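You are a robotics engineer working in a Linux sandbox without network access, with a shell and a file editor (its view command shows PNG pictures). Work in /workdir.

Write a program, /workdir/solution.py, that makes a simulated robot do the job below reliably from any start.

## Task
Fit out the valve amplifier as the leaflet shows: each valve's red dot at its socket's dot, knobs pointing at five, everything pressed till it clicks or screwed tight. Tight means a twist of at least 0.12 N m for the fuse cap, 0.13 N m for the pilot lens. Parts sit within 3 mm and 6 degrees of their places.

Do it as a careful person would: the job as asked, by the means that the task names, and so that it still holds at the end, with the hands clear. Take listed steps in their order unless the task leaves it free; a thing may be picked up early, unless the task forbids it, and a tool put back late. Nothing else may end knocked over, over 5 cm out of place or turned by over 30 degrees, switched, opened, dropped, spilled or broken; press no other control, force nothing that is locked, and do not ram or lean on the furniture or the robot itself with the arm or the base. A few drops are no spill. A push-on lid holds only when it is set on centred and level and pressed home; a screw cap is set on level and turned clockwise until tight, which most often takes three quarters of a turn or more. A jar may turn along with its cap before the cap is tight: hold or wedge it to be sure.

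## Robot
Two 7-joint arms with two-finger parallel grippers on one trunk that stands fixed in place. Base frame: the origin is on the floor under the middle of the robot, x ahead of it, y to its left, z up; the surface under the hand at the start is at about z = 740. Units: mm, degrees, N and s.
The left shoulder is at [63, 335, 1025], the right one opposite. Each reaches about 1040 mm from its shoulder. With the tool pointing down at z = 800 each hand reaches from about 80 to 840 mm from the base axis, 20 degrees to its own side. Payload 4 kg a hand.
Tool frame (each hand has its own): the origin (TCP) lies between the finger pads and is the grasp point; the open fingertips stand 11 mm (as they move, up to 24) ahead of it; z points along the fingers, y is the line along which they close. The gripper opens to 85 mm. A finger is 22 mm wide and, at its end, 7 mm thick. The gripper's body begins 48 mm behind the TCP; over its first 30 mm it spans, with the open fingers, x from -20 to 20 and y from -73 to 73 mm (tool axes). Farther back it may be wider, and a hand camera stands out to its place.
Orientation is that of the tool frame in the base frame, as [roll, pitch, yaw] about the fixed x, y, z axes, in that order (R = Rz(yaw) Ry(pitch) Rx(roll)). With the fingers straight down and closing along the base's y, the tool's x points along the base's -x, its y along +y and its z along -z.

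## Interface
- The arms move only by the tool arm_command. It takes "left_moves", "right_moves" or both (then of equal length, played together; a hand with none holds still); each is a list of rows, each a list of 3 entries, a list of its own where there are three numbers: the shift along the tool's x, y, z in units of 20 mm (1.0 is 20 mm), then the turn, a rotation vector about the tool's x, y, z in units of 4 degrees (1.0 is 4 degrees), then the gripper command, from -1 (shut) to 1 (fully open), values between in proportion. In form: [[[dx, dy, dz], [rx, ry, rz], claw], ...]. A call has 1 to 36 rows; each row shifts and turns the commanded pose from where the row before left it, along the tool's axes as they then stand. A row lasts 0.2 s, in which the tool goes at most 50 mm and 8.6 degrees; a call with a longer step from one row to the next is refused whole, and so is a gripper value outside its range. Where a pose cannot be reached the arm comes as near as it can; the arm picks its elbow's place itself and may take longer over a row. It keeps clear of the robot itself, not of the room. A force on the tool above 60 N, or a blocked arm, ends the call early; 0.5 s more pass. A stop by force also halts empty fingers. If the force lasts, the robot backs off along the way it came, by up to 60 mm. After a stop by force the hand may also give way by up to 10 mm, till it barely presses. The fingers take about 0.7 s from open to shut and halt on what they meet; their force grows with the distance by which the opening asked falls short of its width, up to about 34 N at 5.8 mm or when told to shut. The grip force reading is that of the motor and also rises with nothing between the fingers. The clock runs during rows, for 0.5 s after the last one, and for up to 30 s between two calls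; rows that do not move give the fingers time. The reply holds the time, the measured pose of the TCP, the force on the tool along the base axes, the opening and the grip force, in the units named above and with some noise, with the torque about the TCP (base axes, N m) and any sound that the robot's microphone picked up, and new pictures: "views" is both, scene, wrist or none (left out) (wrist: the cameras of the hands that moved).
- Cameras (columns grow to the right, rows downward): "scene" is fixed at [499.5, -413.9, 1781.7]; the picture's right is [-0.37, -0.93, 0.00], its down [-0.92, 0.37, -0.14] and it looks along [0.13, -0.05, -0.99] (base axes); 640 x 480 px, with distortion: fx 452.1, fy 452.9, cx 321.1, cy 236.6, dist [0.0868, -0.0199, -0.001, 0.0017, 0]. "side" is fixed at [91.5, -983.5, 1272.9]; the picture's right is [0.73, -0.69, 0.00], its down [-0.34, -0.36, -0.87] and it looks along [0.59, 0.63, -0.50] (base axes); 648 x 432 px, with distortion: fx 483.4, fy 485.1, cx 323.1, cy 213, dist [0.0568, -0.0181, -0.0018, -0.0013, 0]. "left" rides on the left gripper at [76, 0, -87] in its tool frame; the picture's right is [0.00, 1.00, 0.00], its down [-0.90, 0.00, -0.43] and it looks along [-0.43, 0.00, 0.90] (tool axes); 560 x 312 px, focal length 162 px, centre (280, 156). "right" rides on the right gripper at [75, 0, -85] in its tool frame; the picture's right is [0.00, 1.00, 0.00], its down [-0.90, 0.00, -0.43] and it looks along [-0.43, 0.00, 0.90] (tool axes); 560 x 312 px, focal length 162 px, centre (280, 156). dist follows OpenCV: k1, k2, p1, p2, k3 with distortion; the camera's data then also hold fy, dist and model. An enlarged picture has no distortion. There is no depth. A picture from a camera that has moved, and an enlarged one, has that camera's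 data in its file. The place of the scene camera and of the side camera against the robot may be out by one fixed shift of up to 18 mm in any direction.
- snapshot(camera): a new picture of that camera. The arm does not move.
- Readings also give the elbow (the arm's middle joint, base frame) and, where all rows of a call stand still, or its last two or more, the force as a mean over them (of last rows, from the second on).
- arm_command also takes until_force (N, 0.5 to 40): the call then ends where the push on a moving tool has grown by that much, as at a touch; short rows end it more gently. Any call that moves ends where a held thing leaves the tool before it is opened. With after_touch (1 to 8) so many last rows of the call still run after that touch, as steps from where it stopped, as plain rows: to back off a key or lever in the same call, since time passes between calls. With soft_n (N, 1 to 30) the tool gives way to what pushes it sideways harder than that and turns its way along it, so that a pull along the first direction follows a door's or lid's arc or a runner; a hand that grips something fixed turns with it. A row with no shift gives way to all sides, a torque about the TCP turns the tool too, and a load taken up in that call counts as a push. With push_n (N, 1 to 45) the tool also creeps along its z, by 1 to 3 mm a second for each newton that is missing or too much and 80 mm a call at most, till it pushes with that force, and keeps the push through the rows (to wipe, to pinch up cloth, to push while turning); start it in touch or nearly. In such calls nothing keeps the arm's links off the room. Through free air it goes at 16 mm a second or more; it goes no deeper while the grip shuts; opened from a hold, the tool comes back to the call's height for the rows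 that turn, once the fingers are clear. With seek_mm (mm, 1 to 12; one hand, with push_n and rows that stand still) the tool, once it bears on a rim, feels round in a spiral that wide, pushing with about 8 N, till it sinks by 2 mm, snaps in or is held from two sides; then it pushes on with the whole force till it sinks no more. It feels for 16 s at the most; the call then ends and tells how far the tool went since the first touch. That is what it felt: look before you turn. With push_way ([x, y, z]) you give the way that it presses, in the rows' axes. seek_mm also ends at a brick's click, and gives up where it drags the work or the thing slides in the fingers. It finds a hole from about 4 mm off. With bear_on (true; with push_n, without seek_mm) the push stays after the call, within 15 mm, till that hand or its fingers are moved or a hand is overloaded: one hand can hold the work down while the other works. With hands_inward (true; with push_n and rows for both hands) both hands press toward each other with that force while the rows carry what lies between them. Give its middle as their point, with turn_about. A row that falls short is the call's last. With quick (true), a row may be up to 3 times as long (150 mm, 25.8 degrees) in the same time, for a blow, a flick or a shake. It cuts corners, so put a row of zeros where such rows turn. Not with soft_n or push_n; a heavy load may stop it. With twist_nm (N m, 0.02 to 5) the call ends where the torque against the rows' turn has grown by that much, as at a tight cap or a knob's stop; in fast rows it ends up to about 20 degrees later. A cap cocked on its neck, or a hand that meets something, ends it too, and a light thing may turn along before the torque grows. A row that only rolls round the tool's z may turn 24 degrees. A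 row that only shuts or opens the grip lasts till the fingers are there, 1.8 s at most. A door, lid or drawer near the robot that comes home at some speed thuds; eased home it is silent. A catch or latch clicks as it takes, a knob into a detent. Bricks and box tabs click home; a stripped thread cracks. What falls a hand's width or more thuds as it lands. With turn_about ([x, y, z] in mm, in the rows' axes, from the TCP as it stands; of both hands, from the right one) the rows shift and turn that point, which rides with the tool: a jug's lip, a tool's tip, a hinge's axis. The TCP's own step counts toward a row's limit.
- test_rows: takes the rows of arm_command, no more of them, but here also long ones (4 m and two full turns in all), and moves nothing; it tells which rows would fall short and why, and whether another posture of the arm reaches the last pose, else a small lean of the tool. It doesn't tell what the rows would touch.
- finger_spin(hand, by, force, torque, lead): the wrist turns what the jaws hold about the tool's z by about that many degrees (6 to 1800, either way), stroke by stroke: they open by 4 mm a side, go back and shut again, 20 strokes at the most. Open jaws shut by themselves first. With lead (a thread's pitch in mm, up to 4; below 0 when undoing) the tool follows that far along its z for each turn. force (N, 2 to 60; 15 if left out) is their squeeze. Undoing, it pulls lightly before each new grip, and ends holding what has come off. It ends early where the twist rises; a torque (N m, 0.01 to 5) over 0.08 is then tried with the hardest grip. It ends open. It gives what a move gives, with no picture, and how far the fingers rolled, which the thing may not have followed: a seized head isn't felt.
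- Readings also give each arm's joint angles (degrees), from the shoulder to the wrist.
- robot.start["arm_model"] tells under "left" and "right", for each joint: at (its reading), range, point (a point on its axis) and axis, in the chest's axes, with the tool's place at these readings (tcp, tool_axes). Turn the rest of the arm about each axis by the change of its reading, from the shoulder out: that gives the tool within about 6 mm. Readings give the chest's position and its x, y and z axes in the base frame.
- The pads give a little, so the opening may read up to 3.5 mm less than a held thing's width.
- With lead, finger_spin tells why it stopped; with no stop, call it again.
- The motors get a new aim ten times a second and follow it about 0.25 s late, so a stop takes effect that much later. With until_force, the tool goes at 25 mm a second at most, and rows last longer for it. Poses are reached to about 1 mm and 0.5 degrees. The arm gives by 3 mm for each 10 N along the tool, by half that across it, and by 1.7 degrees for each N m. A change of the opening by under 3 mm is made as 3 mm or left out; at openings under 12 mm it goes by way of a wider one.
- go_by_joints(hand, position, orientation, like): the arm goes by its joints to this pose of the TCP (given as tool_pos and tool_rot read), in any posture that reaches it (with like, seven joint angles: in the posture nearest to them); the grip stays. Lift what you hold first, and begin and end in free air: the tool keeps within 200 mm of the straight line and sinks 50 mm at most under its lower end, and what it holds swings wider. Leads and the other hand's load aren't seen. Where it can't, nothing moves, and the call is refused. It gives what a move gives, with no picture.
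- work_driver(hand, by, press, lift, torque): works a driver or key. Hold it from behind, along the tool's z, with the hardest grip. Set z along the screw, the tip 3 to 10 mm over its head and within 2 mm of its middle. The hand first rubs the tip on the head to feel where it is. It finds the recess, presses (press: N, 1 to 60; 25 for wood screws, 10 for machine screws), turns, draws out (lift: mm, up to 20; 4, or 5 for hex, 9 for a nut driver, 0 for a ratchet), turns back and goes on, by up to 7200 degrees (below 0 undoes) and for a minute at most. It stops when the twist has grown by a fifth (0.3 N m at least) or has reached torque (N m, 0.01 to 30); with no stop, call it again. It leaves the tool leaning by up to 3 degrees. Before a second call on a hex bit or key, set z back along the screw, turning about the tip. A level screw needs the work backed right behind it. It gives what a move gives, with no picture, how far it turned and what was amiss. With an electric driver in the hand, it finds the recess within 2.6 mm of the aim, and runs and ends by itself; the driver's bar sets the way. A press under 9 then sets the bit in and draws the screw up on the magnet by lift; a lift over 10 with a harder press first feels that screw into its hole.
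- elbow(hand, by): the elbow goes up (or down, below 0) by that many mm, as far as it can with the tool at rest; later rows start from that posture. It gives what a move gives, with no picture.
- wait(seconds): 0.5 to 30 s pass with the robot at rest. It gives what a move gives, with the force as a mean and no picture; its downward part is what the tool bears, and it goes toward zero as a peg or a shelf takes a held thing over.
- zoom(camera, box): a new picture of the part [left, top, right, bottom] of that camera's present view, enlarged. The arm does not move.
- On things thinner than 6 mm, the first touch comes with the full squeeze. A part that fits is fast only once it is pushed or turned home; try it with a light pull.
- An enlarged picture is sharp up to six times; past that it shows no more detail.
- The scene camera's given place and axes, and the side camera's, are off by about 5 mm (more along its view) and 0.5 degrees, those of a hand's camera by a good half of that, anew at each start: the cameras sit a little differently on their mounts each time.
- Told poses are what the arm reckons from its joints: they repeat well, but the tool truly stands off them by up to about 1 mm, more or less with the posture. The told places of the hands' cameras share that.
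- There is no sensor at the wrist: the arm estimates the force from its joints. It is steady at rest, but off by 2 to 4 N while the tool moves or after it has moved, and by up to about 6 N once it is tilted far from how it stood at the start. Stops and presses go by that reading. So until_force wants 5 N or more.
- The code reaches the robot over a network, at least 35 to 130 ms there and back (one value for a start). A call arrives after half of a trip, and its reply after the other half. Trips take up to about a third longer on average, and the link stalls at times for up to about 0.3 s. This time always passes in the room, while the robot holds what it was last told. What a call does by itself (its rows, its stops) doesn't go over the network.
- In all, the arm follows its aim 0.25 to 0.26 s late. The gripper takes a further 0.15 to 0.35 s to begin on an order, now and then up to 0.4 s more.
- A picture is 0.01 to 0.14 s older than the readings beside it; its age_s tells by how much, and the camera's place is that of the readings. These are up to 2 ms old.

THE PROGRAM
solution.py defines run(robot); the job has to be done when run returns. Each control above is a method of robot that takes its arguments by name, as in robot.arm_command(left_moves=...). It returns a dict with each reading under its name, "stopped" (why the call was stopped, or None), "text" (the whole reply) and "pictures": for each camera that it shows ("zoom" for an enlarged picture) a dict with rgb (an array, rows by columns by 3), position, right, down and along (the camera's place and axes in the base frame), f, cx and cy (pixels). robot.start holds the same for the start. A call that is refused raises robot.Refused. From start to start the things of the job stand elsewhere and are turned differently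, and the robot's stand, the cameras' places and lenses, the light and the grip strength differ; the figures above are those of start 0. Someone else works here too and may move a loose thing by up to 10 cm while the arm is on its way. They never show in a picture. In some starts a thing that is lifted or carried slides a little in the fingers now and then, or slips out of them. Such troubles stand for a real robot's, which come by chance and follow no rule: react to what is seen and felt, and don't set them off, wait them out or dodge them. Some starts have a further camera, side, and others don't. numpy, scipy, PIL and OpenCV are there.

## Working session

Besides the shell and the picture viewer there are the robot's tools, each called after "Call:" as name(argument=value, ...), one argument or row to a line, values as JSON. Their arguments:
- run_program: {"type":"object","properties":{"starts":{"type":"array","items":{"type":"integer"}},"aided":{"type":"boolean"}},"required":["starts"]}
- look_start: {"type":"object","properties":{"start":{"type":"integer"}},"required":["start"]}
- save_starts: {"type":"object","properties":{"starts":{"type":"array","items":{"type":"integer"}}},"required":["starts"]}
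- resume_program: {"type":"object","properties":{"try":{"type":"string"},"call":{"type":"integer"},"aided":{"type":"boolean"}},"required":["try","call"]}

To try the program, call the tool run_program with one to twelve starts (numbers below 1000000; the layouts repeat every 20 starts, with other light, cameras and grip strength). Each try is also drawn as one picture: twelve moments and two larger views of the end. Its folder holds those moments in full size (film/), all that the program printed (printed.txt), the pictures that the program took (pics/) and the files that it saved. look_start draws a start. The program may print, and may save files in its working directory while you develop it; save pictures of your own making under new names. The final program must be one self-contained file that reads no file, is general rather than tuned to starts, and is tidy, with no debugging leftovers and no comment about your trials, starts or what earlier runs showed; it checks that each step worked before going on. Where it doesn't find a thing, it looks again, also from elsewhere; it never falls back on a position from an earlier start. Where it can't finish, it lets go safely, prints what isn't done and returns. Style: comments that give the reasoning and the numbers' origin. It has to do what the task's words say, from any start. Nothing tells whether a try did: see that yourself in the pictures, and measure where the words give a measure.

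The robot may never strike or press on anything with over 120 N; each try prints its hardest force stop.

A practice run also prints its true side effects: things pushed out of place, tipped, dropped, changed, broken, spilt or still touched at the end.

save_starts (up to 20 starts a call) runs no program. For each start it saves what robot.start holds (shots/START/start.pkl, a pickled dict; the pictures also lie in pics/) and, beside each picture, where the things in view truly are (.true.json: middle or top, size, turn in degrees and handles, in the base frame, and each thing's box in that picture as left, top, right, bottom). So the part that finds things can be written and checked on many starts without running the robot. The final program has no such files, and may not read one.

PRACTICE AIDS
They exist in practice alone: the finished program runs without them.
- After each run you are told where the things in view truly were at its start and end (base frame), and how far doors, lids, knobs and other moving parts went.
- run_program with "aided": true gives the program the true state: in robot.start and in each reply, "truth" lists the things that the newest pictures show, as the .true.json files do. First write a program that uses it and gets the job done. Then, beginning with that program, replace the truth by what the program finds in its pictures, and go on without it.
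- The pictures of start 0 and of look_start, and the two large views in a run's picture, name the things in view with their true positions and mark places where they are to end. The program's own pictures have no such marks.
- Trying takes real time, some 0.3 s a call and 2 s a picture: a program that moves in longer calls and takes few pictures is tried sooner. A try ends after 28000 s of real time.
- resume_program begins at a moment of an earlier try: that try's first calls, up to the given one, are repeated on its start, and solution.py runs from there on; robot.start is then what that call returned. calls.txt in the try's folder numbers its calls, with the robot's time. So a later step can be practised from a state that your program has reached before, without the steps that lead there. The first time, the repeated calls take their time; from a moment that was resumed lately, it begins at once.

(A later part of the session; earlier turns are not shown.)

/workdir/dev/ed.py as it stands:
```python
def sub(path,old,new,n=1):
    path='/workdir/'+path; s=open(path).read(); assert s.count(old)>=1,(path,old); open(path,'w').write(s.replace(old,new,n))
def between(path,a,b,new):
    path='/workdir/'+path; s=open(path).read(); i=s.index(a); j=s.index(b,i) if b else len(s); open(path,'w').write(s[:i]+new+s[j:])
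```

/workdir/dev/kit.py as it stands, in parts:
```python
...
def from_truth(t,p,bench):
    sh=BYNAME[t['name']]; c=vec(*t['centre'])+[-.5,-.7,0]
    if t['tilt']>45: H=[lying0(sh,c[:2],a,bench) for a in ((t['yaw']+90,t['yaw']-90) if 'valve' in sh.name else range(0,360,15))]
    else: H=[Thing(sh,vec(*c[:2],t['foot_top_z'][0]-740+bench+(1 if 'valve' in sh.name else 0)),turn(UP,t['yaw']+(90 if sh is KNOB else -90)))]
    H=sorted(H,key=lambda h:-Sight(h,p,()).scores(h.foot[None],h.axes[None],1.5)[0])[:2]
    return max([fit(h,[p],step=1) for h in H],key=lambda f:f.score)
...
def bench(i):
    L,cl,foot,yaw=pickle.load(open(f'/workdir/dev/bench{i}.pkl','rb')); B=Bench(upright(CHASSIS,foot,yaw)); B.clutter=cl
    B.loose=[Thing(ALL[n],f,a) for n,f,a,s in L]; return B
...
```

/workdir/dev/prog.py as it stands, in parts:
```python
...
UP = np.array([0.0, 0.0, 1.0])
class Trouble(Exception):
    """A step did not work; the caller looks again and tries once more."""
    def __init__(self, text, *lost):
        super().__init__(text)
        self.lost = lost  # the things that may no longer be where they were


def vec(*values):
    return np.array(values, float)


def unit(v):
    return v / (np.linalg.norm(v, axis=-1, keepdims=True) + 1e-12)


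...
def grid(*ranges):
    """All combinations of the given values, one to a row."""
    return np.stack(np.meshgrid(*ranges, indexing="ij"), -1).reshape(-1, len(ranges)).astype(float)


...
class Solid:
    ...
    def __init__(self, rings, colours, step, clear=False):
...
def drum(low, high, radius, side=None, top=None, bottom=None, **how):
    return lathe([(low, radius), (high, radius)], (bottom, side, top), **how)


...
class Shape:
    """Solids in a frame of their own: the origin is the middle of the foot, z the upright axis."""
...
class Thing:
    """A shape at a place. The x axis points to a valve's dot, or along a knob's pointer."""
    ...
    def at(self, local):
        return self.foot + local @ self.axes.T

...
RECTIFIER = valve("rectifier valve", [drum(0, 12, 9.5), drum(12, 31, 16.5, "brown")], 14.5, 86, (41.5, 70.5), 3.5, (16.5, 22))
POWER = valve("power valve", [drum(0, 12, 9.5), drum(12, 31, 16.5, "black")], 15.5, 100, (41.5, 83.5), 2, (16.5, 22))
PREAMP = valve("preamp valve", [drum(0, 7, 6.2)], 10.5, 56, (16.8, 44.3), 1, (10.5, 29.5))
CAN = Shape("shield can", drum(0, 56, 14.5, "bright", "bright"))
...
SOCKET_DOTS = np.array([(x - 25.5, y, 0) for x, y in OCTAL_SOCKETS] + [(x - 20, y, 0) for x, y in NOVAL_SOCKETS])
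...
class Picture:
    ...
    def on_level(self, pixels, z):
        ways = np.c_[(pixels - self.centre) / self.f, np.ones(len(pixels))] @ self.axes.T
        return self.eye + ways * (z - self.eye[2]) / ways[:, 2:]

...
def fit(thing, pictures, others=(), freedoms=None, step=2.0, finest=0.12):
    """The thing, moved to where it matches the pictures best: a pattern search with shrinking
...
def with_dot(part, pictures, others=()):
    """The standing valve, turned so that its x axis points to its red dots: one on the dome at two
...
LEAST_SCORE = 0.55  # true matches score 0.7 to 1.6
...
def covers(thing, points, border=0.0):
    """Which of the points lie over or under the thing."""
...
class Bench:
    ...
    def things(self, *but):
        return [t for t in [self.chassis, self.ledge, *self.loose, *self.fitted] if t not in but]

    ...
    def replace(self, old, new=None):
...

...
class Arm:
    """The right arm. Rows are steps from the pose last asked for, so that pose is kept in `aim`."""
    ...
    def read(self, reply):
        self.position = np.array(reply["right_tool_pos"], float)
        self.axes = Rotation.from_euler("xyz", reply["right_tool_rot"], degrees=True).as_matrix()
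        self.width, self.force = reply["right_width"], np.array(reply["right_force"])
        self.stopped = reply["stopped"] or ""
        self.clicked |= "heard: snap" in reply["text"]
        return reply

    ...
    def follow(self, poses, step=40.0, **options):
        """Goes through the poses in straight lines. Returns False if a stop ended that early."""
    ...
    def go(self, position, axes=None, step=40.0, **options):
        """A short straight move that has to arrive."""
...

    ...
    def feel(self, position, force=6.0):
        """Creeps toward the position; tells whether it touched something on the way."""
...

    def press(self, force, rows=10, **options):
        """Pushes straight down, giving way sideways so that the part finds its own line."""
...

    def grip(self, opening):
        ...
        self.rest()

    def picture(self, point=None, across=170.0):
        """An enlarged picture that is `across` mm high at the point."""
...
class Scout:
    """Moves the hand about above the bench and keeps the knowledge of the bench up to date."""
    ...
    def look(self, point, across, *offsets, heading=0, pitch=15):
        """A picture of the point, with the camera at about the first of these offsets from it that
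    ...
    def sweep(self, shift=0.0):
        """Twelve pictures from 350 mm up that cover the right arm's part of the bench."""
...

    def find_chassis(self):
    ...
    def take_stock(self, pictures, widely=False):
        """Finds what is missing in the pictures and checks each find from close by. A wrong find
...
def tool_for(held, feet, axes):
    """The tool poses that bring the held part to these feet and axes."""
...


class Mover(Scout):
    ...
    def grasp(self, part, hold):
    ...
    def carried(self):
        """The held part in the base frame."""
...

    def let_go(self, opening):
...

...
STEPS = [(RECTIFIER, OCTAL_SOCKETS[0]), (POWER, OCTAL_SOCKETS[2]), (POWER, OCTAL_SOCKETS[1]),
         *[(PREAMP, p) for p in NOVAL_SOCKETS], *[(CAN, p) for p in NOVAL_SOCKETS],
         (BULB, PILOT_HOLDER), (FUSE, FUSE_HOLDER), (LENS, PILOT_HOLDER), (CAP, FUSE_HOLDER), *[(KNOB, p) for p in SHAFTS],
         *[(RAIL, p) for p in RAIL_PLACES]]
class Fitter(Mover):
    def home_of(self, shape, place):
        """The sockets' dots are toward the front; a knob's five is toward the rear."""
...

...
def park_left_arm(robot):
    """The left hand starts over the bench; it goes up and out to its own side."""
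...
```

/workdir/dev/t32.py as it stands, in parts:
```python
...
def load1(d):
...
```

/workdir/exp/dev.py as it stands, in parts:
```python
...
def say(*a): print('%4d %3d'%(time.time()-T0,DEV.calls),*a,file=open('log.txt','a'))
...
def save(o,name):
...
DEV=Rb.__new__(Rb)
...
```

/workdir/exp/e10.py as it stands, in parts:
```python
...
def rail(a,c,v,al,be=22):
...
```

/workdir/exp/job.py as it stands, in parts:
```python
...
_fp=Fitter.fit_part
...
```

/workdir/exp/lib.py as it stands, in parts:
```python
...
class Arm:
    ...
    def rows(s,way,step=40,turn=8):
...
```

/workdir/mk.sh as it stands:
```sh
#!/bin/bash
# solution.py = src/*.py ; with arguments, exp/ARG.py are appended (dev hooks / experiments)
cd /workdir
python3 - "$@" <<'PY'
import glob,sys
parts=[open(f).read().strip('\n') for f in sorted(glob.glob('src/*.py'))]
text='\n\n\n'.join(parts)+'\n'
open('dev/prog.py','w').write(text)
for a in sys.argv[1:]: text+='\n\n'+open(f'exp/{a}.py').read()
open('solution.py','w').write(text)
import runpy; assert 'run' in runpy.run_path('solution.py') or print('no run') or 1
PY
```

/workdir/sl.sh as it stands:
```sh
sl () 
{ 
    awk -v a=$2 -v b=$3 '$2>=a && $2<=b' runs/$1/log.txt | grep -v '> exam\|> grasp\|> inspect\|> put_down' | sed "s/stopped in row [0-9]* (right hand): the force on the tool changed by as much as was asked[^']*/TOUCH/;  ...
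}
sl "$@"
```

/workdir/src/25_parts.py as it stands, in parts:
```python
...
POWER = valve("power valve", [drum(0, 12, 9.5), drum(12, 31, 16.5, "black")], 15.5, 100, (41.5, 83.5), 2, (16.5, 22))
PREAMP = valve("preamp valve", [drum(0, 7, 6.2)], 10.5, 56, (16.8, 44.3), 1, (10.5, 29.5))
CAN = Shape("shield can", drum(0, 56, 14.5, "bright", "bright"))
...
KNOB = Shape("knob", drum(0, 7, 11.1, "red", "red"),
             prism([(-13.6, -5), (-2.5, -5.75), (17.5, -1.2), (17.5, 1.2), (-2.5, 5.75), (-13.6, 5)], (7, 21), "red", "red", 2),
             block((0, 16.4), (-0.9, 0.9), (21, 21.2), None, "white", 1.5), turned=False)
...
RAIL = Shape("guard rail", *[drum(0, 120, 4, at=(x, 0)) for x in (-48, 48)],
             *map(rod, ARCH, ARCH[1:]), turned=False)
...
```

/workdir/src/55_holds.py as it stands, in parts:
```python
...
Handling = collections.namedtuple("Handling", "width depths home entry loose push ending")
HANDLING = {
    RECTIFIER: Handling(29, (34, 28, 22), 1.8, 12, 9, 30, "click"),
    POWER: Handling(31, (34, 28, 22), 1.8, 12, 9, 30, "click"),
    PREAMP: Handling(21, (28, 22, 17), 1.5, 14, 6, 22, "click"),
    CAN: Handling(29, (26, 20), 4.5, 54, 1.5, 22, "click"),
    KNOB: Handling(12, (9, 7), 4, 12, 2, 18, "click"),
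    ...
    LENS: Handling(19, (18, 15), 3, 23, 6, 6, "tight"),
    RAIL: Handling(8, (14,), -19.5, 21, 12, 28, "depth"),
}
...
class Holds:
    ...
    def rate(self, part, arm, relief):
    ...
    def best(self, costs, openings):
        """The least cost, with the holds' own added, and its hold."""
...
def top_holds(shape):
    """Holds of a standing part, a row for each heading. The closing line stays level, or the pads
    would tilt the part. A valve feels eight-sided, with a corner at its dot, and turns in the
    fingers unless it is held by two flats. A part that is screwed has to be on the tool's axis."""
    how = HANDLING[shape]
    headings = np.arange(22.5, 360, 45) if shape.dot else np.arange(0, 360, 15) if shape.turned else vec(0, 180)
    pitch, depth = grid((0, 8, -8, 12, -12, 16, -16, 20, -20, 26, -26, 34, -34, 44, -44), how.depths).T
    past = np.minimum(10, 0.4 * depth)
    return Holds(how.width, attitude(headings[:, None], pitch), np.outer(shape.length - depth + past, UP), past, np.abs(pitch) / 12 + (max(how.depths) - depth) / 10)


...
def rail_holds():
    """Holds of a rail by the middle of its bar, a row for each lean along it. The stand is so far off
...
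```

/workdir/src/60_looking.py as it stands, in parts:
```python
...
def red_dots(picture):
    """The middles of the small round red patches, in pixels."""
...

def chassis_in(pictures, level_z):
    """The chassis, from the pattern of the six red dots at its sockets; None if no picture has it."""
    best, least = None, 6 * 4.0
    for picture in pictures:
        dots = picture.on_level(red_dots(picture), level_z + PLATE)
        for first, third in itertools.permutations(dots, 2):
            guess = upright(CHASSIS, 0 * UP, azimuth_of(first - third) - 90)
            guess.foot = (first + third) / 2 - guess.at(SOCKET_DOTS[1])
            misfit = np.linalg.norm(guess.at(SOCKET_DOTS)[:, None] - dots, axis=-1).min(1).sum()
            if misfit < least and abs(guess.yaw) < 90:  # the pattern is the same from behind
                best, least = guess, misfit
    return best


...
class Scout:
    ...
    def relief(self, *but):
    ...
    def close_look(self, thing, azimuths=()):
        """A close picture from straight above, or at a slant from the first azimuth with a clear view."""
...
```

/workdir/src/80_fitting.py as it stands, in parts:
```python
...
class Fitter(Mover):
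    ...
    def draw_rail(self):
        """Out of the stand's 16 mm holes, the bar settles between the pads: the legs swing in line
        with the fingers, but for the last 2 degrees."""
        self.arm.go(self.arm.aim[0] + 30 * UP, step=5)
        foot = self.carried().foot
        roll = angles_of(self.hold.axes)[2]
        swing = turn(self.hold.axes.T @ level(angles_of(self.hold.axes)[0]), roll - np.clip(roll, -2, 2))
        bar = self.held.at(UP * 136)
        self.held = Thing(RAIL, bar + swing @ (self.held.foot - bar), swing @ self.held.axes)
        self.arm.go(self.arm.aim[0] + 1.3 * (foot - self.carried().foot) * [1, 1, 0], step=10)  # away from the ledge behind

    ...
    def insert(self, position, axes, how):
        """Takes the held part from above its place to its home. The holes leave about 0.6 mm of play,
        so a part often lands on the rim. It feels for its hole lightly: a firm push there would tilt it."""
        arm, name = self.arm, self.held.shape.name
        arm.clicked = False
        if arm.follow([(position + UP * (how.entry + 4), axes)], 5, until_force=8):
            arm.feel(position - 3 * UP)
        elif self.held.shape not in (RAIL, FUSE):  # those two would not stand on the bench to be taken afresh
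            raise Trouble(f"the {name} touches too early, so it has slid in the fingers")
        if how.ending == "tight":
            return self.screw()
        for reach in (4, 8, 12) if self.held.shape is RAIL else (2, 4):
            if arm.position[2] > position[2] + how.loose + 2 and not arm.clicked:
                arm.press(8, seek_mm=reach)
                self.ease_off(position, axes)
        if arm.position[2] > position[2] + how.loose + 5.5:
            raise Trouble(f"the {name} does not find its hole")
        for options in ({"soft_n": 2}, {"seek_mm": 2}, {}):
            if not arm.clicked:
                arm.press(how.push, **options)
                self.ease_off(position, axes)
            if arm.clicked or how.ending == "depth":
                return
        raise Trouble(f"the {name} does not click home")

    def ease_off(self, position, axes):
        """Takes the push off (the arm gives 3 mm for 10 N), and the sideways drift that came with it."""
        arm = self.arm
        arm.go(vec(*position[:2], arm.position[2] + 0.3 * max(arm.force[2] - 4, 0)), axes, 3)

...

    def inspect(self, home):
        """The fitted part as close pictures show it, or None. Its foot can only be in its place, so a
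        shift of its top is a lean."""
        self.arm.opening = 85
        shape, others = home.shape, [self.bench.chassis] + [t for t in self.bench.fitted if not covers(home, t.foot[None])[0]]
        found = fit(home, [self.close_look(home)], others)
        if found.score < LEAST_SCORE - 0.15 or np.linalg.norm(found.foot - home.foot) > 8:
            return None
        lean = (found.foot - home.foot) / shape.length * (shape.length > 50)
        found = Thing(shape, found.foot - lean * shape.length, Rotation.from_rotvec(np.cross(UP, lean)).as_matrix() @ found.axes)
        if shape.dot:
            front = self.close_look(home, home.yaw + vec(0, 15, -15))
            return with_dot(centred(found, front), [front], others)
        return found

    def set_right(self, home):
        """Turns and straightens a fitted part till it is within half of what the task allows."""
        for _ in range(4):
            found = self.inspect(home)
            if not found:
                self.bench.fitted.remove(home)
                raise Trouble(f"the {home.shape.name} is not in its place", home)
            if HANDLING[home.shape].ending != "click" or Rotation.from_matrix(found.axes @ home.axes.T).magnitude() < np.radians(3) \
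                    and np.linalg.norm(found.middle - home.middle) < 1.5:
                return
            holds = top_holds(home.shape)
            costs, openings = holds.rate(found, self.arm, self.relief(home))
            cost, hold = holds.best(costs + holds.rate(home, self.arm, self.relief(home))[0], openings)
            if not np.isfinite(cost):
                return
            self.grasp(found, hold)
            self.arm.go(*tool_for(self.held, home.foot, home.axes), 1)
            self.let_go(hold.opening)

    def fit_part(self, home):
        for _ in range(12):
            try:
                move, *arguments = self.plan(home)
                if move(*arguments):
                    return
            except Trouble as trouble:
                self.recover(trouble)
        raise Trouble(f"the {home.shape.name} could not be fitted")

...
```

```bash
cd /workdir && W=230 ./sl.sh 039_start167 638 696;  W=230 ./sl.sh 039_start168 895 942; W=230 ./sl.sh 039_start169 651 712
```

```text
638 < inspect knob [674.5 -589.8 808.] yaw0.0 [T [2.5 -0.2 -0.] y-90.0 t0]
638 < install True
638 > fit_part guard rail [739.6 -656.9 843.9] yaw0.0
640 < examine guard rail [835.4 -172.7 813.9] yaw96.5 s1.31 [T [0.6 0.7 0.1] y7.0 t0]
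642 < examine guard rail [787.5 -179. 813.9] yaw96.4 s1.26 [T [0.5 1. 0.1] y7.0 t0]
642 > install guard rail [787.5 -179. 813.9] yaw96.4 s1.26 [T [0.5 1. 0.1] y7.0 t0] ([-3. 1.3 145.1], A[0. 18. -8.], 8, 28.00) guard rail [739.6 -656.9 843.9] yaw0.0
647 {until_force: 8} [786.7 -181.4 889.2] F [1.7 1.2 0.8] w 28.1 []
649 MOVED guard rail [836.0, -172.0, 814.0] 7.0 0 -> [849.0, -171.0, 814.0] 6.0 3
653 INHAND guard rail A [0.1 18. -2.3] w 8.1 [(([1.2, -0.7, 0.4]), -90.0, 1)] yaw 0
654 {until_force: 8} [738.3 -655.6 945.2] F [-0.7 1.7 -0.7] w 8.1 []
655 MOVED guard rail [742.0, -657.0, 870.0] -90.0 1 -> [742.0, -658.0, 864.0] -90.0 1
655 {until_force: 6.0} [738.5 -656.1 939.1] F [0.5 2.4 0.] w 8.1 [TOUCH]
656 MOVED guard rail [742.0, -658.0, 864.0] -90.0 1 -> [741.0, -659.0, 863.0] -87.0 2
656 {push_n: 8, seek_mm: 4} [739.3 -659.1 936.7] F [4.8 2.9 5.1] w 8.1 [went [1.0, -3.0, -2.3]]
657 MOVED guard rail [741.0, -659.0, 863.0] -87.0 2 -> [739.0, -658.0, 863.0] -89.0 1
658 MOVED guard rail [739.0, -658.0, 863.0] -89.0 1 -> [737.0, -658.0, 861.0] -94.0 4
658 {push_n: 8, seek_mm: 8} [730.3 -655. 934.6] F [-2.2 1.3 7.9] w 7.6 [went [-5.6, 1.5, -3.2]]
659 MOVED guard rail [737.0, -658.0, 861.0] -94.0 4 -> [739.0, -657.0, 862.0] -91.0 2
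660 MOVED guard rail [739.0, -657.0, 862.0] -91.0 2 -> [739.0, -656.0, 845.0] -89.0 2
660 {push_n: 8, seek_mm: 12} [733.7 -654.1 918.2] F [0.2 2.3 2.4] w 8.1 [went [0.3, 2.0, -17.3], SANK]
661 MOVED guard rail [739.0, -656.0, 845.0] -89.0 2 -> [740.0, -657.0, 844.0] -90.0 1
662 {push_n: 28, soft_n: 2} [737.2 -656.9 915.7] F [-2.3 3.2 26.] w 8.1 []
667 < inspect guard rail [739.9 -657.1 843.9] yaw0.3 [T [1.1 0.1 0.1] y-90.0 t0]
667 < install True
667 > fit_part guard rail [739.5 -322.9 843.9] yaw0.0
670 < examine guard rail [852.2 -172.4 813.9] yaw96.1 s1.33 [T [-3.2 1.4 0.1] y6.0 t3]
670 > install guard rail [852.2 -172.4 813.9] yaw96.1 s1.33 [T [-3.2 1.4 0.1] y6.0 t3] ([-1.7 3.2 144.9], A[0. 10. -20.], 8, 28.00) guard rail [739.5 -322.9 843.9] yaw0.0
675 {until_force: 8} [849.4 -174.1 888.9] F [-2.2 -0.2 -0.3] w 28.1 []
681 INHAND guard rail A [0.1 10.1 -2.] w 8.1 [(([0.9, -0.9, 0.]), -90.0, 1)] yaw 0
682 {until_force: 8} [737.4 -322.8 944.3] F [-1.5 1.4 0.9] w 8.1 []
683 MOVED guard rail [740.0, -324.0, 869.0] -90.0 1 -> [740.0, -324.0, 864.0] -90.0 1
683 {until_force: 6.0} [737.4 -322.5 938.7] F [0.1 2.3 1.2] w 8.1 [TOUCH]
684 MOVED guard rail [740.0, -324.0, 864.0] -90.0 1 -> [738.0, -324.0, 864.0] -90.0 3
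684 {push_n: 8, seek_mm: 4} [735.4 -320.4 937.8] F [-1. 1.5 7.9] w 8.1 [went [-2.5, 1.9, -1.0]]
686 MOVED guard rail [738.0, -324.0, 864.0] -90.0 3 -> [735.0, -326.0, 864.0] -90.0 1
686 {push_n: 8, seek_mm: 8} [732.1 -324.9 937.1] F [2.2 1.2 6.3] w 7.6 [went [-5.2, -3.1, -1.3]]
687 MOVED guard rail [735.0, -326.0, 864.0] -90.0 1 -> [739.0, -325.0, 864.0] -90.0 2
688 MOVED guard rail [739.0, -325.0, 864.0] -90.0 2 -> [734.0, -322.0, 864.0] -89.0 3
688 {push_n: 8, seek_mm: 12} [731.6 -318.1 936.] F [-3. 0.5 8.6] w 7.6 [went [-4.8, 4.3, -1.0]]
689 MOVED guard rail [734.0, -322.0, 864.0] -89.0 3 -> [740.0, -323.0, 864.0] -89.0 2
690 {push_n: 28, soft_n: 2} [738.5 -319.8 935.3] F [-1.6 3.3 27.] w 7.6 []
692 MOVED guard rail [740.0, -323.0, 864.0] -89.0 2 -> [741.0, -319.0, 863.0] -90.0 6
695 < inspect guard rail [739.7 -320.5 843.9] yaw-0.3 [T [0.3 0.5 0.1] y-90.0 t2]
695 < install True
895 < inspect knob [674.9 -589.4 807.6] yaw-0.4 [T [2.1 -0.6 0.4] y-90.0 t0]
895 < install True
895 > fit_part guard rail [739.4 -656.2 843.5] yaw-0.0
897 < examine guard rail [826.7 -199.9 813.5] yaw-97.4 s1.31 [T [0.3 0.9 0.5] y-7.0 t0]
899 < examine guard rail [779.1 -193.1 813.5] yaw-97.3 s1.26 [T [-0.1 1.1 0.5] y-7.0 t0]
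899 > install guard rail [779.1 -193.1 813.5] yaw-97.3 s1.26 [T [-0.1 1.1 0.5] y-7.0 t0] ([4.2 -0. 144.7], A[-180. 26. 0.], 8, 28.00) guard rail [739.4 -656.2 843.5] yaw-0.0
904 {until_force: 8} [779.2 -196.5 888.1] F [-2. 0.7 -1.] w 28.4 []
910 INHAND guard rail A [-0. 26.1 0.4] w 8.0 [(([1.6, 0.2, 0.5]), -90.0, 0)] yaw 180
911 {until_force: 8} [736.3 -656. 941.9] F [0.6 0.1 0.] w 8.0 []
912 {until_force: 6.0} [736.1 -656.5 917.5] F [-1.4 1.4 4.4] w 8.0 []
913 {push_n: 28, soft_n: 2} [736. -659.4 916.8] F [-3.3 -0.2 26.9] w 8.0 []
918 < inspect guard rail [739.8 -656.3 843.5] yaw0.0 [T [1.2 -0.7 0.5] y-90.0 t0]
918 < install True
918 > fit_part guard rail [739.7 -322.2 843.5] yaw-0.0
921 < examine guard rail [827.1 -197.9 813.5] yaw-97.3 s1.28 [T [-0.1 -1.1 0.5] y-7.0 t0]
921 > install guard rail [827.1 -197.9 813.5] yaw-97.3 s1.28 [T [-0.1 -1.1 0.5] y-7.0 t0] ([4.2 -1.5 144.5], A[-180. 26. -10.], 8, 28.00) guard rail [739.7 -322.2 843.5] yaw-0.0
926 {until_force: 8} [825.7 -202.4 888.2] F [-0.9 -1.9 -0.7] w 28.4 []
932 INHAND guard rail A [-0.2 25.8 -1.9] w 8.0 [(([1. , -2. , -4.3]), -90.0, 2)] yaw 180
933 {until_force: 8} [734.9 -321.7 943.6] F [-0.6 -0.1 0.8] w 8.0 []
934 {until_force: 6.0} [735.1 -321.9 942.8] F [0.1 0.4 0.6] w 8.0 [TOUCH]
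935 {push_n: 8, seek_mm: 4} [736.3 -317.1 922.] F [-0.2 0.6 1.] w 8.0 [went [1.1, 4.7, -20.6], SANK]
936 MOVED guard rail [740.0, -320.0, 844.0] -90.0 3 -> [740.0, -323.0, 844.0] -90.0 1
937 {push_n: 28, soft_n: 2} [736.7 -320.6 921.6] F [-1.2 0.8 26.6] w 8.0 []
942 < inspect guard rail [739.8 -322.6 843.5] yaw0.1 [T [1.2 -1.4 0.5] y-90.0 t0]
942 < install True
651 < inspect knob [674.7 -589.9 808.1] yaw0.3 [T [2.3 -0.1 -0.1] y-90.0 t0]
651 < install True
651 > fit_part guard rail [739.5 -657.1 844.] yaw-0.1
653 < examine guard rail [835.3 -196.9 814.] yaw-86.5 s1.31 [T [0.7 -0.1 0.] y3.0 t0]
655 < examine guard rail [787.4 -200.1 814.] yaw-86.5 s1.25 [T [0.6 0.1 0.] y3.0 t0]
655 > install guard rail [787.4 -200.1 814.] yaw-86.5 s1.25 [T [0.6 0.1 0.] y3.0 t0] ([3. -1.3 145.1], A[-180. 18. -8.], 8, 28.00) guard rail [739.5 -657.1 844.] yaw-0.1
660 {until_force: 8} [787.2 -203. 888.9] F [1.7 -1. -1.] w 28.4 []
661 MOVED guard rail [788.0, -200.0, 814.0] 3.0 0 -> [793.0, -199.0, 814.0] 3.0 4
661 MOVED guard rail [836.0, -197.0, 814.0] 3.0 0 -> [848.0, -196.0, 814.0] 3.0 3
662 MOVED guard rail [848.0, -196.0, 814.0] 3.0 3 -> [851.0, -196.0, 814.0] 3.0 0
666 INHAND guard rail A [0.1 18. -1.9] w 8.0 [(([1.1, -1.4, -0.3]), -90.0, 1)] yaw -180
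667 {until_force: 8} [737. -657. 943.5] F [1.8 -0.3 -2.8] w 8.0 []
668 MOVED guard rail [741.0, -659.0, 869.0] -90.0 1 -> [741.0, -659.0, 864.0] -90.0 1
668 {until_force: 6.0} [737.6 -657. 938.8] F [2.1 -1.4 -0.4] w 8.0 [TOUCH]
669 MOVED guard rail [741.0, -659.0, 864.0] -90.0 1 -> [741.0, -659.0, 864.0] -87.0 2
669 {push_n: 8, seek_mm: 4} [737.6 -656.2 938.1] F [2. -0.6 6.6] w 8.0 [went [0.1, 0.5, -0.8]]
670 MOVED guard rail [741.0, -659.0, 864.0] -87.0 2 -> [740.0, -659.0, 864.0] -91.0 1
671 MOVED guard rail [740.0, -659.0, 864.0] -91.0 1 -> [737.0, -657.0, 864.0] -93.0 4
671 {push_n: 8, seek_mm: 8} [733.4 -652.6 937.3] F [1.2 -2.9 5.4] w 8.0 [went [-3.2, 4.3, -0.8]]
672 MOVED guard rail [737.0, -657.0, 864.0] -93.0 4 -> [739.0, -659.0, 864.0] -90.0 3
673 {push_n: 8, seek_mm: 12} [737.2 -651.6 917.4] F [2.1 -1.1 -0.4] w 8.0 [went [1.9, 4.1, -20.0], SANK]
674 MOVED guard rail [741.0, -654.0, 844.0] -90.0 2 -> [740.0, -657.0, 844.0] -90.0 1
675 {push_n: 28, soft_n: 2} [737. -658.8 916.4] F [0.2 0.2 25.8] w 8.0 []
680 < inspect guard rail [739.5 -657.3 844.] yaw-0.3 [T [0.5 0.3 0.] y-90.0 t0]
680 < install True
680 > fit_part guard rail [739.8 -323.1 844.] yaw-0.1
683 < examine guard rail [851.3 -196.1 814.] yaw-86.7 s1.37 [T [-0.3 0.1 0.] y3.0 t0]
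683 > install guard rail [851.3 -196.1 814.] yaw-86.7 s1.37 [T [-0.3 0.1 0.] y3.0 t0] ([1.7 -3.2 144.9], A[-180. 10. -20.], 8, 28.00) guard rail [739.8 -323.1 844.] yaw-0.1
688 {until_force: 8} [847.6 -197.8 888.3] F [1.6 -0.8 -1.] w 28.4 []
689 MOVED guard rail [851.0, -196.0, 814.0] 3.0 0 -> [854.0, -195.0, 814.0] 3.0 3
694 INHAND guard rail A [-0.3 10.1 -2.] w 8.0 [(([1.1, -1.3, 1.2]), -90.0, 1)] yaw 180
695 {until_force: 8} [738.7 -322.4 943.9] F [3.1 -0.7 -1.1] w 8.0 []
696 MOVED guard rail [741.0, -324.0, 869.0] -90.0 1 -> [741.0, -324.0, 864.0] -90.0 1
696 {until_force: 6.0} [739. -321.9 938.3] F [0.4 -1.7 -0.6] w 7.6 [TOUCH]
697 MOVED guard rail [741.0, -324.0, 864.0] -90.0 1 -> [738.0, -326.0, 864.0] -88.0 2
697 {push_n: 8, seek_mm: 4} [736.1 -323.3 937.4] F [2.4 -1.9 7.4] w 7.6 [went [-3.1, -1.1, -0.9]]
698 MOVED guard rail [738.0, -326.0, 864.0] -88.0 2 -> [739.0, -324.0, 864.0] -90.0 2
699 MOVED guard rail [739.0, -324.0, 864.0] -90.0 2 -> [738.0, -327.0, 864.0] -89.0 1
699 {push_n: 8, seek_mm: 8} [736.5 -326.7 936.5] F [4.6 -1.2 5.6] w 8.0 [went [-1.0, -4.8, -1.1]]
701 MOVED guard rail [738.0, -327.0, 864.0] -89.0 1 -> [734.0, -324.0, 864.0] -91.0 4
701 {push_n: 8, seek_mm: 12} [732.6 -319. 935.2] F [-0.2 -4. 6.5] w 8.0 [went [-4.2, 4.8, -1.0]]
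702 MOVED guard rail [734.0, -324.0, 864.0] -91.0 4 -> [740.0, -325.0, 864.0] -90.0 3
703 {push_n: 28, soft_n: 2} [738.5 -320.4 934.8] F [-0.8 -2.2 27.3] w 8.0 []
705 MOVED guard rail [740.0, -325.0, 864.0] -90.0 3 -> [740.0, -321.0, 863.0] -90.0 7
708 ! install the guard rail is not in its place
708 > recover the guard rail is not in its place
708 > look_again guard rail [739.8 -323.1 844.] yaw-0.1
710 STOCK missing {rail stand: 1, guard rail: 1}
```

```bash
cd /workdir/dev && cat > e1.py <<'EOF'
from ed import *
sub('src/60_looking.py','''def chassis_in(''','''def seated(home, socket_dot, picture):
    """The fitted valve as a picture from the front shows it, or None. The socket holds its foot, so
    its two dots, measured against the socket's, give its turn, its lean and its height."""
    shape, pixels = home.shape, red_dots(picture)
    glass = np.linalg.norm(shape.solids[-1].corners[0, :2])
    dots = np.array([(shape.dot[0] + 1, 0, shape.dot[1]), (0.8 * glass, 0, shape.length - 0.13 * glass)])
    offs = []
    for point in (socket_dot, *home.at(dots)):
        off = min(picture.on_level(pixels, point[2]) - point, key=np.linalg.norm, default=99 * UP)
        if np.linalg.norm(off) > 9:
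            return None
        offs.append(off)

    def posed(x):
        return Thing(shape, home.foot + UP * x[3], Rotation.from_rotvec(x[:3] / 50).as_matrix() @ home.axes)

    seen = unit(home.at(dots) + offs[1:] - offs[0] - picture.eye)
    return posed(least_squares(lambda x: np.cross(posed(x).at(dots) - picture.eye, seen).ravel(), np.zeros(4)).x)


def chassis_in(''')
EOF
python3 e1.py && cd .. && ./mk.sh dev job && cd dev && cat > t33.py <<'EOF'
from t32 import *
for i,d in enumerate(D):
    P,ch,home=load1(d); sh=home.shape; p=P[1]
    sock=min(ch.at(SOCKET_DOTS),key=lambda q:np.linalg.norm(q-home.foot))
    f=seated(home,sock,p); r=np.degrees(Rotation.from_matrix(f.axes@home.axes.T).as_rotvec())
    print(i,d['name'][:5],'T',d['Ty']+90,d['Tt'],r,'err %.1f'%(r[2]-d['Ty']-90),f.middle-home.middle,d['T']-home.middle)
EOF
python3 t33.py
```

```text
0 recti T -1.0 0 [ 0.02  0.05 -1.29] err -0.3 [ 0.04 -0.02  0.16] [-0.03 -1.16 -0.22]
1 power T 2.0 0 [-0.07 -0.14  1.71] err -0.3 [-0.12  0.06  0.43] [-0.26 -1.16 -0.21]
2 power T -1.0 0 [-0.   -0.11 -0.4 ] err 0.6 [-0.1   0.    0.24] [-0.15 -1.16 -0.21]
3 pream T 0.0 1 [ 0.29  2.97 -0.4 ] err -0.4 [ 1.45 -0.15 -2.44] [ 0.91 -1.03  0.06]
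4 pream T 0.0 0 [ 0.    2.34 -0.3 ] err -0.3 [ 1.14 -0.   -2.5 ] [-0.21 -1.03  0.06]
5 pream T 0.0 3 [ 0.68  5.7  -0.44] err -0.4 [ 2.77 -0.34 -2.92] [ 1.79 -1.03  0.06]
6 pream T 0.0 0 [ 0.01  2.15 -0.29] err -0.3 [ 1.05 -0.01 -2.5 ] [-0.33 -1.03  0.06]
7 recti T 1.0 0 [ 0.18 -0.07  0.24] err -0.8 [-0.06 -0.13  0.32] [ 0.34  0.38 -0.2 ]
8 power T 0.0 0 [ 0.1  -0.41 -0.27] err -0.3 [-0.36 -0.08  0.65] [ 0.4   0.38 -0.19]
9 power T -4.0 1 [ 1.02 -0.93 -4.44] err -0.4 [-0.84 -0.85  1.03] [ 0.4  -0.62 -0.19]
10 power T -3.0 1 [ 0.47  0.08 -3.06] err -0.1 [ 0.06 -0.41  0.64] [ 0.37  0.38 -0.19]
11 power T 0.0 1 [ 0.15 -0.98  0.34] err 0.3 [-0.86 -0.13  0.81] [ 0.37  0.38 -0.19]
12 pream T 0.0 0 [-0.12  1.85  0.62] err 0.6 [ 0.9   0.07 -2.17] [0.35 0.34 0.07]
13 pream T 0.0 0 [ 0.04  1.51 -0.28] err -0.3 [ 0.74 -0.02 -1.95] [0.38 0.34 0.07]
14 pream T 3.0 2 [0.51 4.74 2.19] err -0.8 [ 2.31 -0.21 -2.94] [1.38 0.34 0.07]
15 pream T -1.0 2 [ 0.68  4.43 -1.5 ] err -0.5 [ 2.15 -0.36 -2.79] [1.38 0.34 0.07]
16 pream T 0.0 0 [-0.08  1.88 -0.29] err -0.3 [ 0.92  0.04 -2.15] [0.41 0.34 0.07]
17 recti T 0.0 0 [ 0.14 -0.25 -0.48] err -0.5 [-0.19 -0.1   0.44] [ 0.46 -0.07 -0.14]
18 power T 0.0 0 [ 0.11 -0.38 -0.08] err -0.1 [-0.33 -0.1   0.43] [ 0.42 -0.07 -0.13]
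19 power T 1.0 0 [0.22 0.04 0.58] err -0.4 [ 0.03 -0.19  0.27] [ 0.44 -0.07 -0.13]
20 pream T 0.0 1 [ 0.48  2.79 -1.01] err -1.0 [ 1.36 -0.24 -2.43] [ 1.45 -0.05  0.13]
21 pream T 1.0 3 [0.99 5.63 0.02] err -1.0 [ 2.74 -0.48 -2.8 ] [ 2.45 -0.05  0.13]
22 pream T -2.0 2 [ 0.87  3.96 -2.85] err -0.8 [ 1.92 -0.47 -2.68] [ 1.45 -0.05  0.13]
23 pream T 0.0 0 [ 0.15  1.91 -0.28] err -0.3 [ 0.93 -0.08 -2.21] [ 0.43 -0.05  0.13]
24 pream T 1.0 0 [0.33 2.23 0.34] err -0.7 [ 1.09 -0.16 -2.21] [ 0.41 -0.05  0.13]
25 recti T 0.0 0 [ 0.25  0.   -0.97] err -1.0 [-0.   -0.19  0.19] [ 0.42 -0.73  0.25]
26 power T -1.0 1 [-0.28  0.23 -1.54] err -0.5 [0.2  0.24 0.48] [ 0.49 -0.73  0.26]
27 power T 2.0 1 [-0.51 -0.65  1.5 ] err -0.5 [-0.57  0.44  0.8 ] [0.49 0.27 0.26]
28 power T 7.0 0 [ 0.44 -0.65  5.88] err -1.1 [-0.54 -0.42  0.61] [ 0.49 -0.73  0.26]
29 power T -6.0 1 [ 0.38  0.53 -6.6 ] err -0.6 [ 0.45 -0.36  0.54] [ 1.49 -0.73  0.26]
30 power T 0.0 0 [ 0.15 -0.46  0.02] err 0.0 [-0.4  -0.13  0.61] [ 0.45 -0.73  0.26]
31 power T 4.0 1 [-0.53 -1.    3.83] err -0.2 [-0.89  0.43  0.9 ] [0.45 0.27 0.26]
32 power T 0.0 1 [-0.24 -0.65 -0.2 ] err -0.2 [-0.57  0.21  0.95] [ 0.45 -0.73  0.26]
33 pream T 0.0 0 [-0.07  2.    0.18] err 0.2 [ 0.98  0.04 -2.17] [ 0.44 -0.77  0.53]
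34 pream T 0.0 1 [0.17 2.61 0.28] err 0.3 [ 1.27 -0.08 -2.32] [ 0.47 -0.77  0.53]
35 pream T 0.0 0 [ 0.18  2.13 -0.8 ] err -0.8 [ 1.04 -0.1  -2.19] [ 0.51 -0.77  0.53]
36 recti T 0.0 0 [ 0.06 -0.19 -0.37] err -0.4 [-0.14 -0.04  0.41] [ 0.27  0.18 -0.2 ]
37 power T 0.0 0 [ 0.04 -0.38 -0.51] err -0.5 [-0.33 -0.03  0.29] [ 0.38  0.18 -0.19]
38 power T 0.0 0 [ 0.06 -0.45  0.37] err 0.4 [-0.4  -0.05  0.51] [ 0.32  0.18 -0.19]
39 pream T 0.0 0 [ 0.2   2.13 -0.21] err -0.2 [ 1.04 -0.1  -2.25] [0.3  0.12 0.07]
40 pream T 0.0 3 [ 1.52  5.51 -0.77] err -0.8 [ 2.68 -0.76 -2.64] [ 1.3  -0.88  0.07]
41 pream T 0.0 0 [ 0.26  2.47 -0.29] err -0.3 [ 1.2  -0.13 -2.5 ] [0.35 0.12 0.07]
42 pream T 0.0 0 [-0.16  1.92 -0.12] err -0.1 [ 0.94  0.08 -2.31] [0.4  0.12 0.07]
```

```bash
cd /workdir/dev && cat > e1.py <<'EOF'
from ed import *
between('src/60_looking.py','def seated(','def chassis_in(','''def seated(home, socket_dot, picture):
    """The fitted valve as a picture from the front shows it, or None. The socket holds its foot, so
    its two dots, measured against the socket's, give its turn and its lean to within a degree."""
    shape, pixels = home.shape, red_dots(picture)
    glass = np.linalg.norm(shape.solids[-1].corners[0, :2])
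    dots = np.array([(shape.dot[0] + 1, 0, shape.dot[1]), (0.8 * glass, 0, shape.length - 0.13 * glass)])
    offs = np.array([min(picture.on_level(pixels, point[2]) - point, key=np.linalg.norm, default=99 * UP)
                     for point in (socket_dot, *home.at(dots))])
    if np.linalg.norm(offs, axis=1).max() > 9:
        return None

    def posed(turning):
        return Thing(shape, home.foot, Rotation.from_rotvec(turning).as_matrix() @ home.axes)

    rays = unit(home.at(dots) + offs[1:] - offs[0] - picture.eye)
    return posed(least_squares(lambda x: np.cross(posed(x).at(dots) - picture.eye, rays).ravel(), np.zeros(3)).x)


''')
sub('src/25_parts.py','(10.5, 29.5))','(10.5, 28.8))')
between('src/80_fitting.py','    def inspect(','    def fit_part(','''    def inspect(self, home):
        """The fitted part as a close picture shows it, or None. Its foot can only be in its place, so a
        shift of its top is a lean."""
        self.arm.opening = 85
        shape, chassis = home.shape, self.bench.chassis
        if shape.dot:
            socket_dot = min(chassis.at(SOCKET_DOTS), key=lambda dot: np.linalg.norm(dot - home.at(vec(25, 0, 0))))
            found = seated(home, socket_dot, self.close_look(home, home.yaw + vec(0, 15, -15)))
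            if found:
                return found
        views, others = [self.close_look(home)], [chassis] + [t for t in self.bench.fitted if not covers(home, t.foot[None])[0]]
        found = fit(home, views, others)
        if found.score < LEAST_SCORE - 0.15 or np.linalg.norm(found.foot - home.foot) > 8:
            return None
        if shape.dot:
            return with_dot(found, views, others)
        lean = (found.foot - home.foot) / shape.length * (shape.length > 50)
        return Thing(shape, found.foot - lean * shape.length, Rotation.from_rotvec(np.cross(UP, lean)).as_matrix() @ found.axes)

    def set_right(self, home):
        """Turns and straightens a fitted part till it is within two thirds of what the task allows."""
        for _ in range(4):
            found = self.inspect(home)
            if not found:
                self.bench.fitted.remove(home)
                raise Trouble(f"the {home.shape.name} is not in its place", home)
            turned = np.degrees(Rotation.from_matrix(found.axes @ home.axes.T).magnitude())
            if home.shape.length < 35 and home.shape is not KNOB or turned < 4 and np.linalg.norm(found.middle - home.middle) < 2:
                return
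            holds = top_holds(home.shape)
            costs, openings = holds.rate(found, self.arm, self.relief(home))
            cost, hold = holds.best(costs + holds.rate(home, self.arm, self.relief(home))[0], openings)
            if not np.isfinite(cost):
                return
            self.grasp(found, hold)
            self.arm.go(*tool_for(self.held, home.foot, home.axes), 1)
            self.let_go(hold.opening)

''')
sub('src/55_holds.py','''    how = HANDLING[shape]
    headings''','''    if shape is RAIL:
        return rail_holds()
    how = HANDLING[shape]
    headings''')
sub('src/80_fitting.py','''but for the last 2 degrees."""''','''but for the last 0.8 degrees."""''')
sub('src/80_fitting.py','np.clip(roll, -2, 2)','np.clip(roll, -0.8, 0.8)')
between('src/80_fitting.py','        for reach in (4, 8, 12)','        for options in','''        if self.held.shape is RAIL:
            self.probe(position, axes)
        for reach in (2, 4):
            if arm.position[2] > position[2] + how.loose + 2 and not arm.clicked:
                arm.press(8, seek_mm=reach)
                self.ease_off(position, axes)
        if arm.position[2] > position[2] + how.loose + 5.5:
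            raise Trouble(f"the {name} does not find its hole")
''')
sub('src/80_fitting.py','''    def ease_off(''','''    def probe(self, position, axes):
        """Finds a rail's holes. Dragged, its long legs would stick and swing, so it is lifted and set
        down again and again, each time at the likeliest spot not yet tried. One degree of swing
        about the bar is 2.4 mm at the tips, so the doubt is mostly across the rail."""
        arm, rim = self.arm, self.arm.position[2]
        spots = np.insert(grid(np.arange(-5, 5.1, 0.4), np.arange(-10, 10.1, 0.4)), 2, 0, 1)
        chance = (1 + np.sum((spots / [1, 2, 1]) ** 2, 1)) ** -1.5
        spots = position + spots @ self.bench.chassis.axes.T
        for _ in range(90):
            if arm.position[2] < max(rim - 5, position[2] + 15):  # on the plate it is 19.5 mm short of home
                return arm.feel(position - 3 * UP)
            chance *= 1 - 0.9 * np.exp(-np.sum((spots - arm.position)[:, :2] ** 2, 1) ** 2)
            spot = vec(*spots[chance.argmax(), :2], rim)
            arm.follow([(vec(*arm.position[:2], rim + 4), axes), (spot + 4 * UP, axes)], 5)
            arm.feel(spot - 8 * UP)
        raise Trouble("the guard rail does not find its holes")

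    def ease_off(''')
sub('src/55_holds.py','RAIL: Handling(8, (14,), -19.5, 21, 12, 28, "depth")','RAIL: Handling(8, (14,), -19.5, 21, 19, 20, "depth")')
EOF
python3 e1.py && cd .. && ./mk.sh dev job && cd dev && python3 t33.py | awk '{print}' | sed -n '4,8p;13,16p;40,43p'
```

```text
3 pream T 0.0 1 [ 0.33  0.98 -0.36] err -0.4 [ 0.48 -0.16 -0.  ] [ 0.91 -1.03  0.06]
4 pream T 0.0 0 [ 0.03  0.3  -0.31] err -0.3 [ 0.15 -0.02 -0.  ] [-0.21 -1.03  0.06]
5 pream T 0.0 3 [ 0.71  3.28 -0.33] err -0.3 [ 1.6  -0.35 -0.05] [ 1.79 -1.03  0.06]
6 pream T 0.0 0 [ 0.04  0.1  -0.28] err -0.3 [ 0.05 -0.02 -0.  ] [-0.33 -1.03  0.06]
7 recti T 1.0 0 [0.18 0.1  0.23] err -0.8 [ 0.08 -0.13 -0.  ] [ 0.34  0.38 -0.2 ]
12 pream T 0.0 0 [-0.07  0.2   0.61] err 0.6 [ 0.09  0.03 -0.  ] [0.35 0.34 0.07]
13 pream T 0.0 0 [ 0.11  0.03 -0.29] err -0.3 [ 0.02 -0.05 -0.  ] [0.38 0.34 0.07]
14 pream T 3.0 2 [0.53 2.4  2.29] err -0.7 [ 1.17 -0.23 -0.03] [1.38 0.34 0.07]
15 pream T -1.0 2 [ 0.77  2.22 -1.36] err -0.4 [ 1.08 -0.39 -0.02] [1.38 0.34 0.07]
39 pream T 0.0 0 [ 0.19  0.3  -0.18] err -0.2 [ 0.15 -0.09 -0.  ] [0.3  0.12 0.07]
40 pream T 0.0 3 [ 1.48  3.36 -0.57] err -0.6 [ 1.63 -0.73 -0.06] [ 1.3  -0.88  0.07]
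41 pream T 0.0 0 [ 0.24  0.42 -0.26] err -0.3 [ 0.21 -0.12 -0.  ] [0.35 0.12 0.07]
42 pream T 0.0 0 [-0.16  0.06 -0.14] err -0.1 [ 0.03  0.08 -0.  ] [0.4  0.12 0.07]
```

```bash
cd /workdir && cat > exp/dropper.py <<'EOF'
# dev only: opens the fingers at a random moment of a carry
import random
class Dropper:
    armed=False; rng=random.Random(0)
_follow=Arm.follow; _travel=Scout.travel
def travel(s,position,axes):
    if s.held and Dropper.armed and Dropper.rng.random()<0.7:
        Dropper.armed=False; arm=s.arm; send=arm.send; f=Dropper.rng.random()
        def cut(rows,**o):
            del arm.send
            k=int(f*max(len(rows)-6,0)); claw=float(np.clip((arm.width+14)/42.5-1,-1,1))
            r=[[*row,-1.0 if i<k else claw] for i,row in enumerate(rows[:k+4])]
            arm.read(s.robot.arm_command(right_moves=r,views='none')); arm.aim=arm.position,arm.axes
            arm.grip(0); say('DROPPED',s.held.shape.name,'row',k,'of',len(rows),s.carried().middle)
            arm.stopped='the held thing left the tool'
        arm.send=cut
    return _travel(s,position,axes)
Scout.travel=travel
EOF
cat > exp/drop.py <<'EOF'
def run(robot):
    DEV.__init__(robot); rng=Dropper.rng; rng.seed(int(robot.start['right_tool_pos'][0]*10)); data=[]
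    try:
        park_left_arm(DEV); J=Fitter(DEV); J.take_stock(J.find_chassis())
        class Skip(Exception): pass
        _rec=J.recover
        def recover(t):
            if 'left the tool' not in str(t): return _rec(t)
            c=J.carried(); J.let_go(J.arm.width+7); DEV.wait(seconds=3); J.arm.opening=85
            pics=[J.look(c.middle,300,300*UP)]; name=c.shape.name
            def new():
                return [x for x in DEV.truth if x['name'][-4:]==name[-4:] and not any(np.linalg.norm(vec(*x['centre'])-o.middle)<6 or o.shape.name=='blob' and np.linalg.norm(vec(*x['centre'])[:2]-o.foot[:2])<4 for o in J.bench.things())]
            T=new()
            if not T: DEV.snapshot(camera='right'); T=new()
            if not T: DEV.snapshot(camera='scene'); T=new()
            say('LANDED',name,[(x['centre'],x['yaw'],x['tilt'],x['foot_top_z']) for x in T])
            if T:
                x=T[0]; m=vec(*x['centre']); blob=Thing(Shape('blob',drum(0,x['foot_top_z'][1]-740,c.shape.size)),vec(*m[:2],740),np.eye(3))
                if m[2]>700:
                    a=max(2.4*c.shape.size,80); things=J.bench.things()
                    for o in (190*UP,vec(-140,0,150),vec(0,140,150),vec(0,-140,150)):
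                        try: pics.append(J.look(m,a,o))
                        except Trouble as e: say(e)
                    J.bench.fitted.append(blob)
            save((name,T,pics,[t for t in J.bench.things() if t.shape.name!='blob' and (setattr(t,'views',[1] if t.views else []) or 1)]),'drop_%d.pkl'%DEV.calls)
            raise Skip
        J.recover=recover
        for st in STEPS:
            Dropper.armed=rng.random()<(0.45 if st[0] in (RECTIFIER,POWER,PREAMP,CAN,RAIL) else 0.85)
            try: J.fit_part(J.home_of(*st))
            except Skip: pass
            except Trouble as e: say('GAVE UP',e)
        J.arm.opening=85; save(J.sweep(),'sweep.pkl')
    except Exception: say('CRASH',traceback.format_exc()[-900:]); print('CRASH')
Fitter.fit_part=lambda s,h:_fp(s,h)
Scout.take_stock=_ts
def look_again(s,*lost):
    pics=[s.look(t.middle,300,300*UP) for t in lost]
    for t in lost: s.bench.replace(t)
    s.take_stock(pics)
Scout.look_again=look_again
EOF
./mk.sh dev job dropper drop
```

```text
(no output)
```

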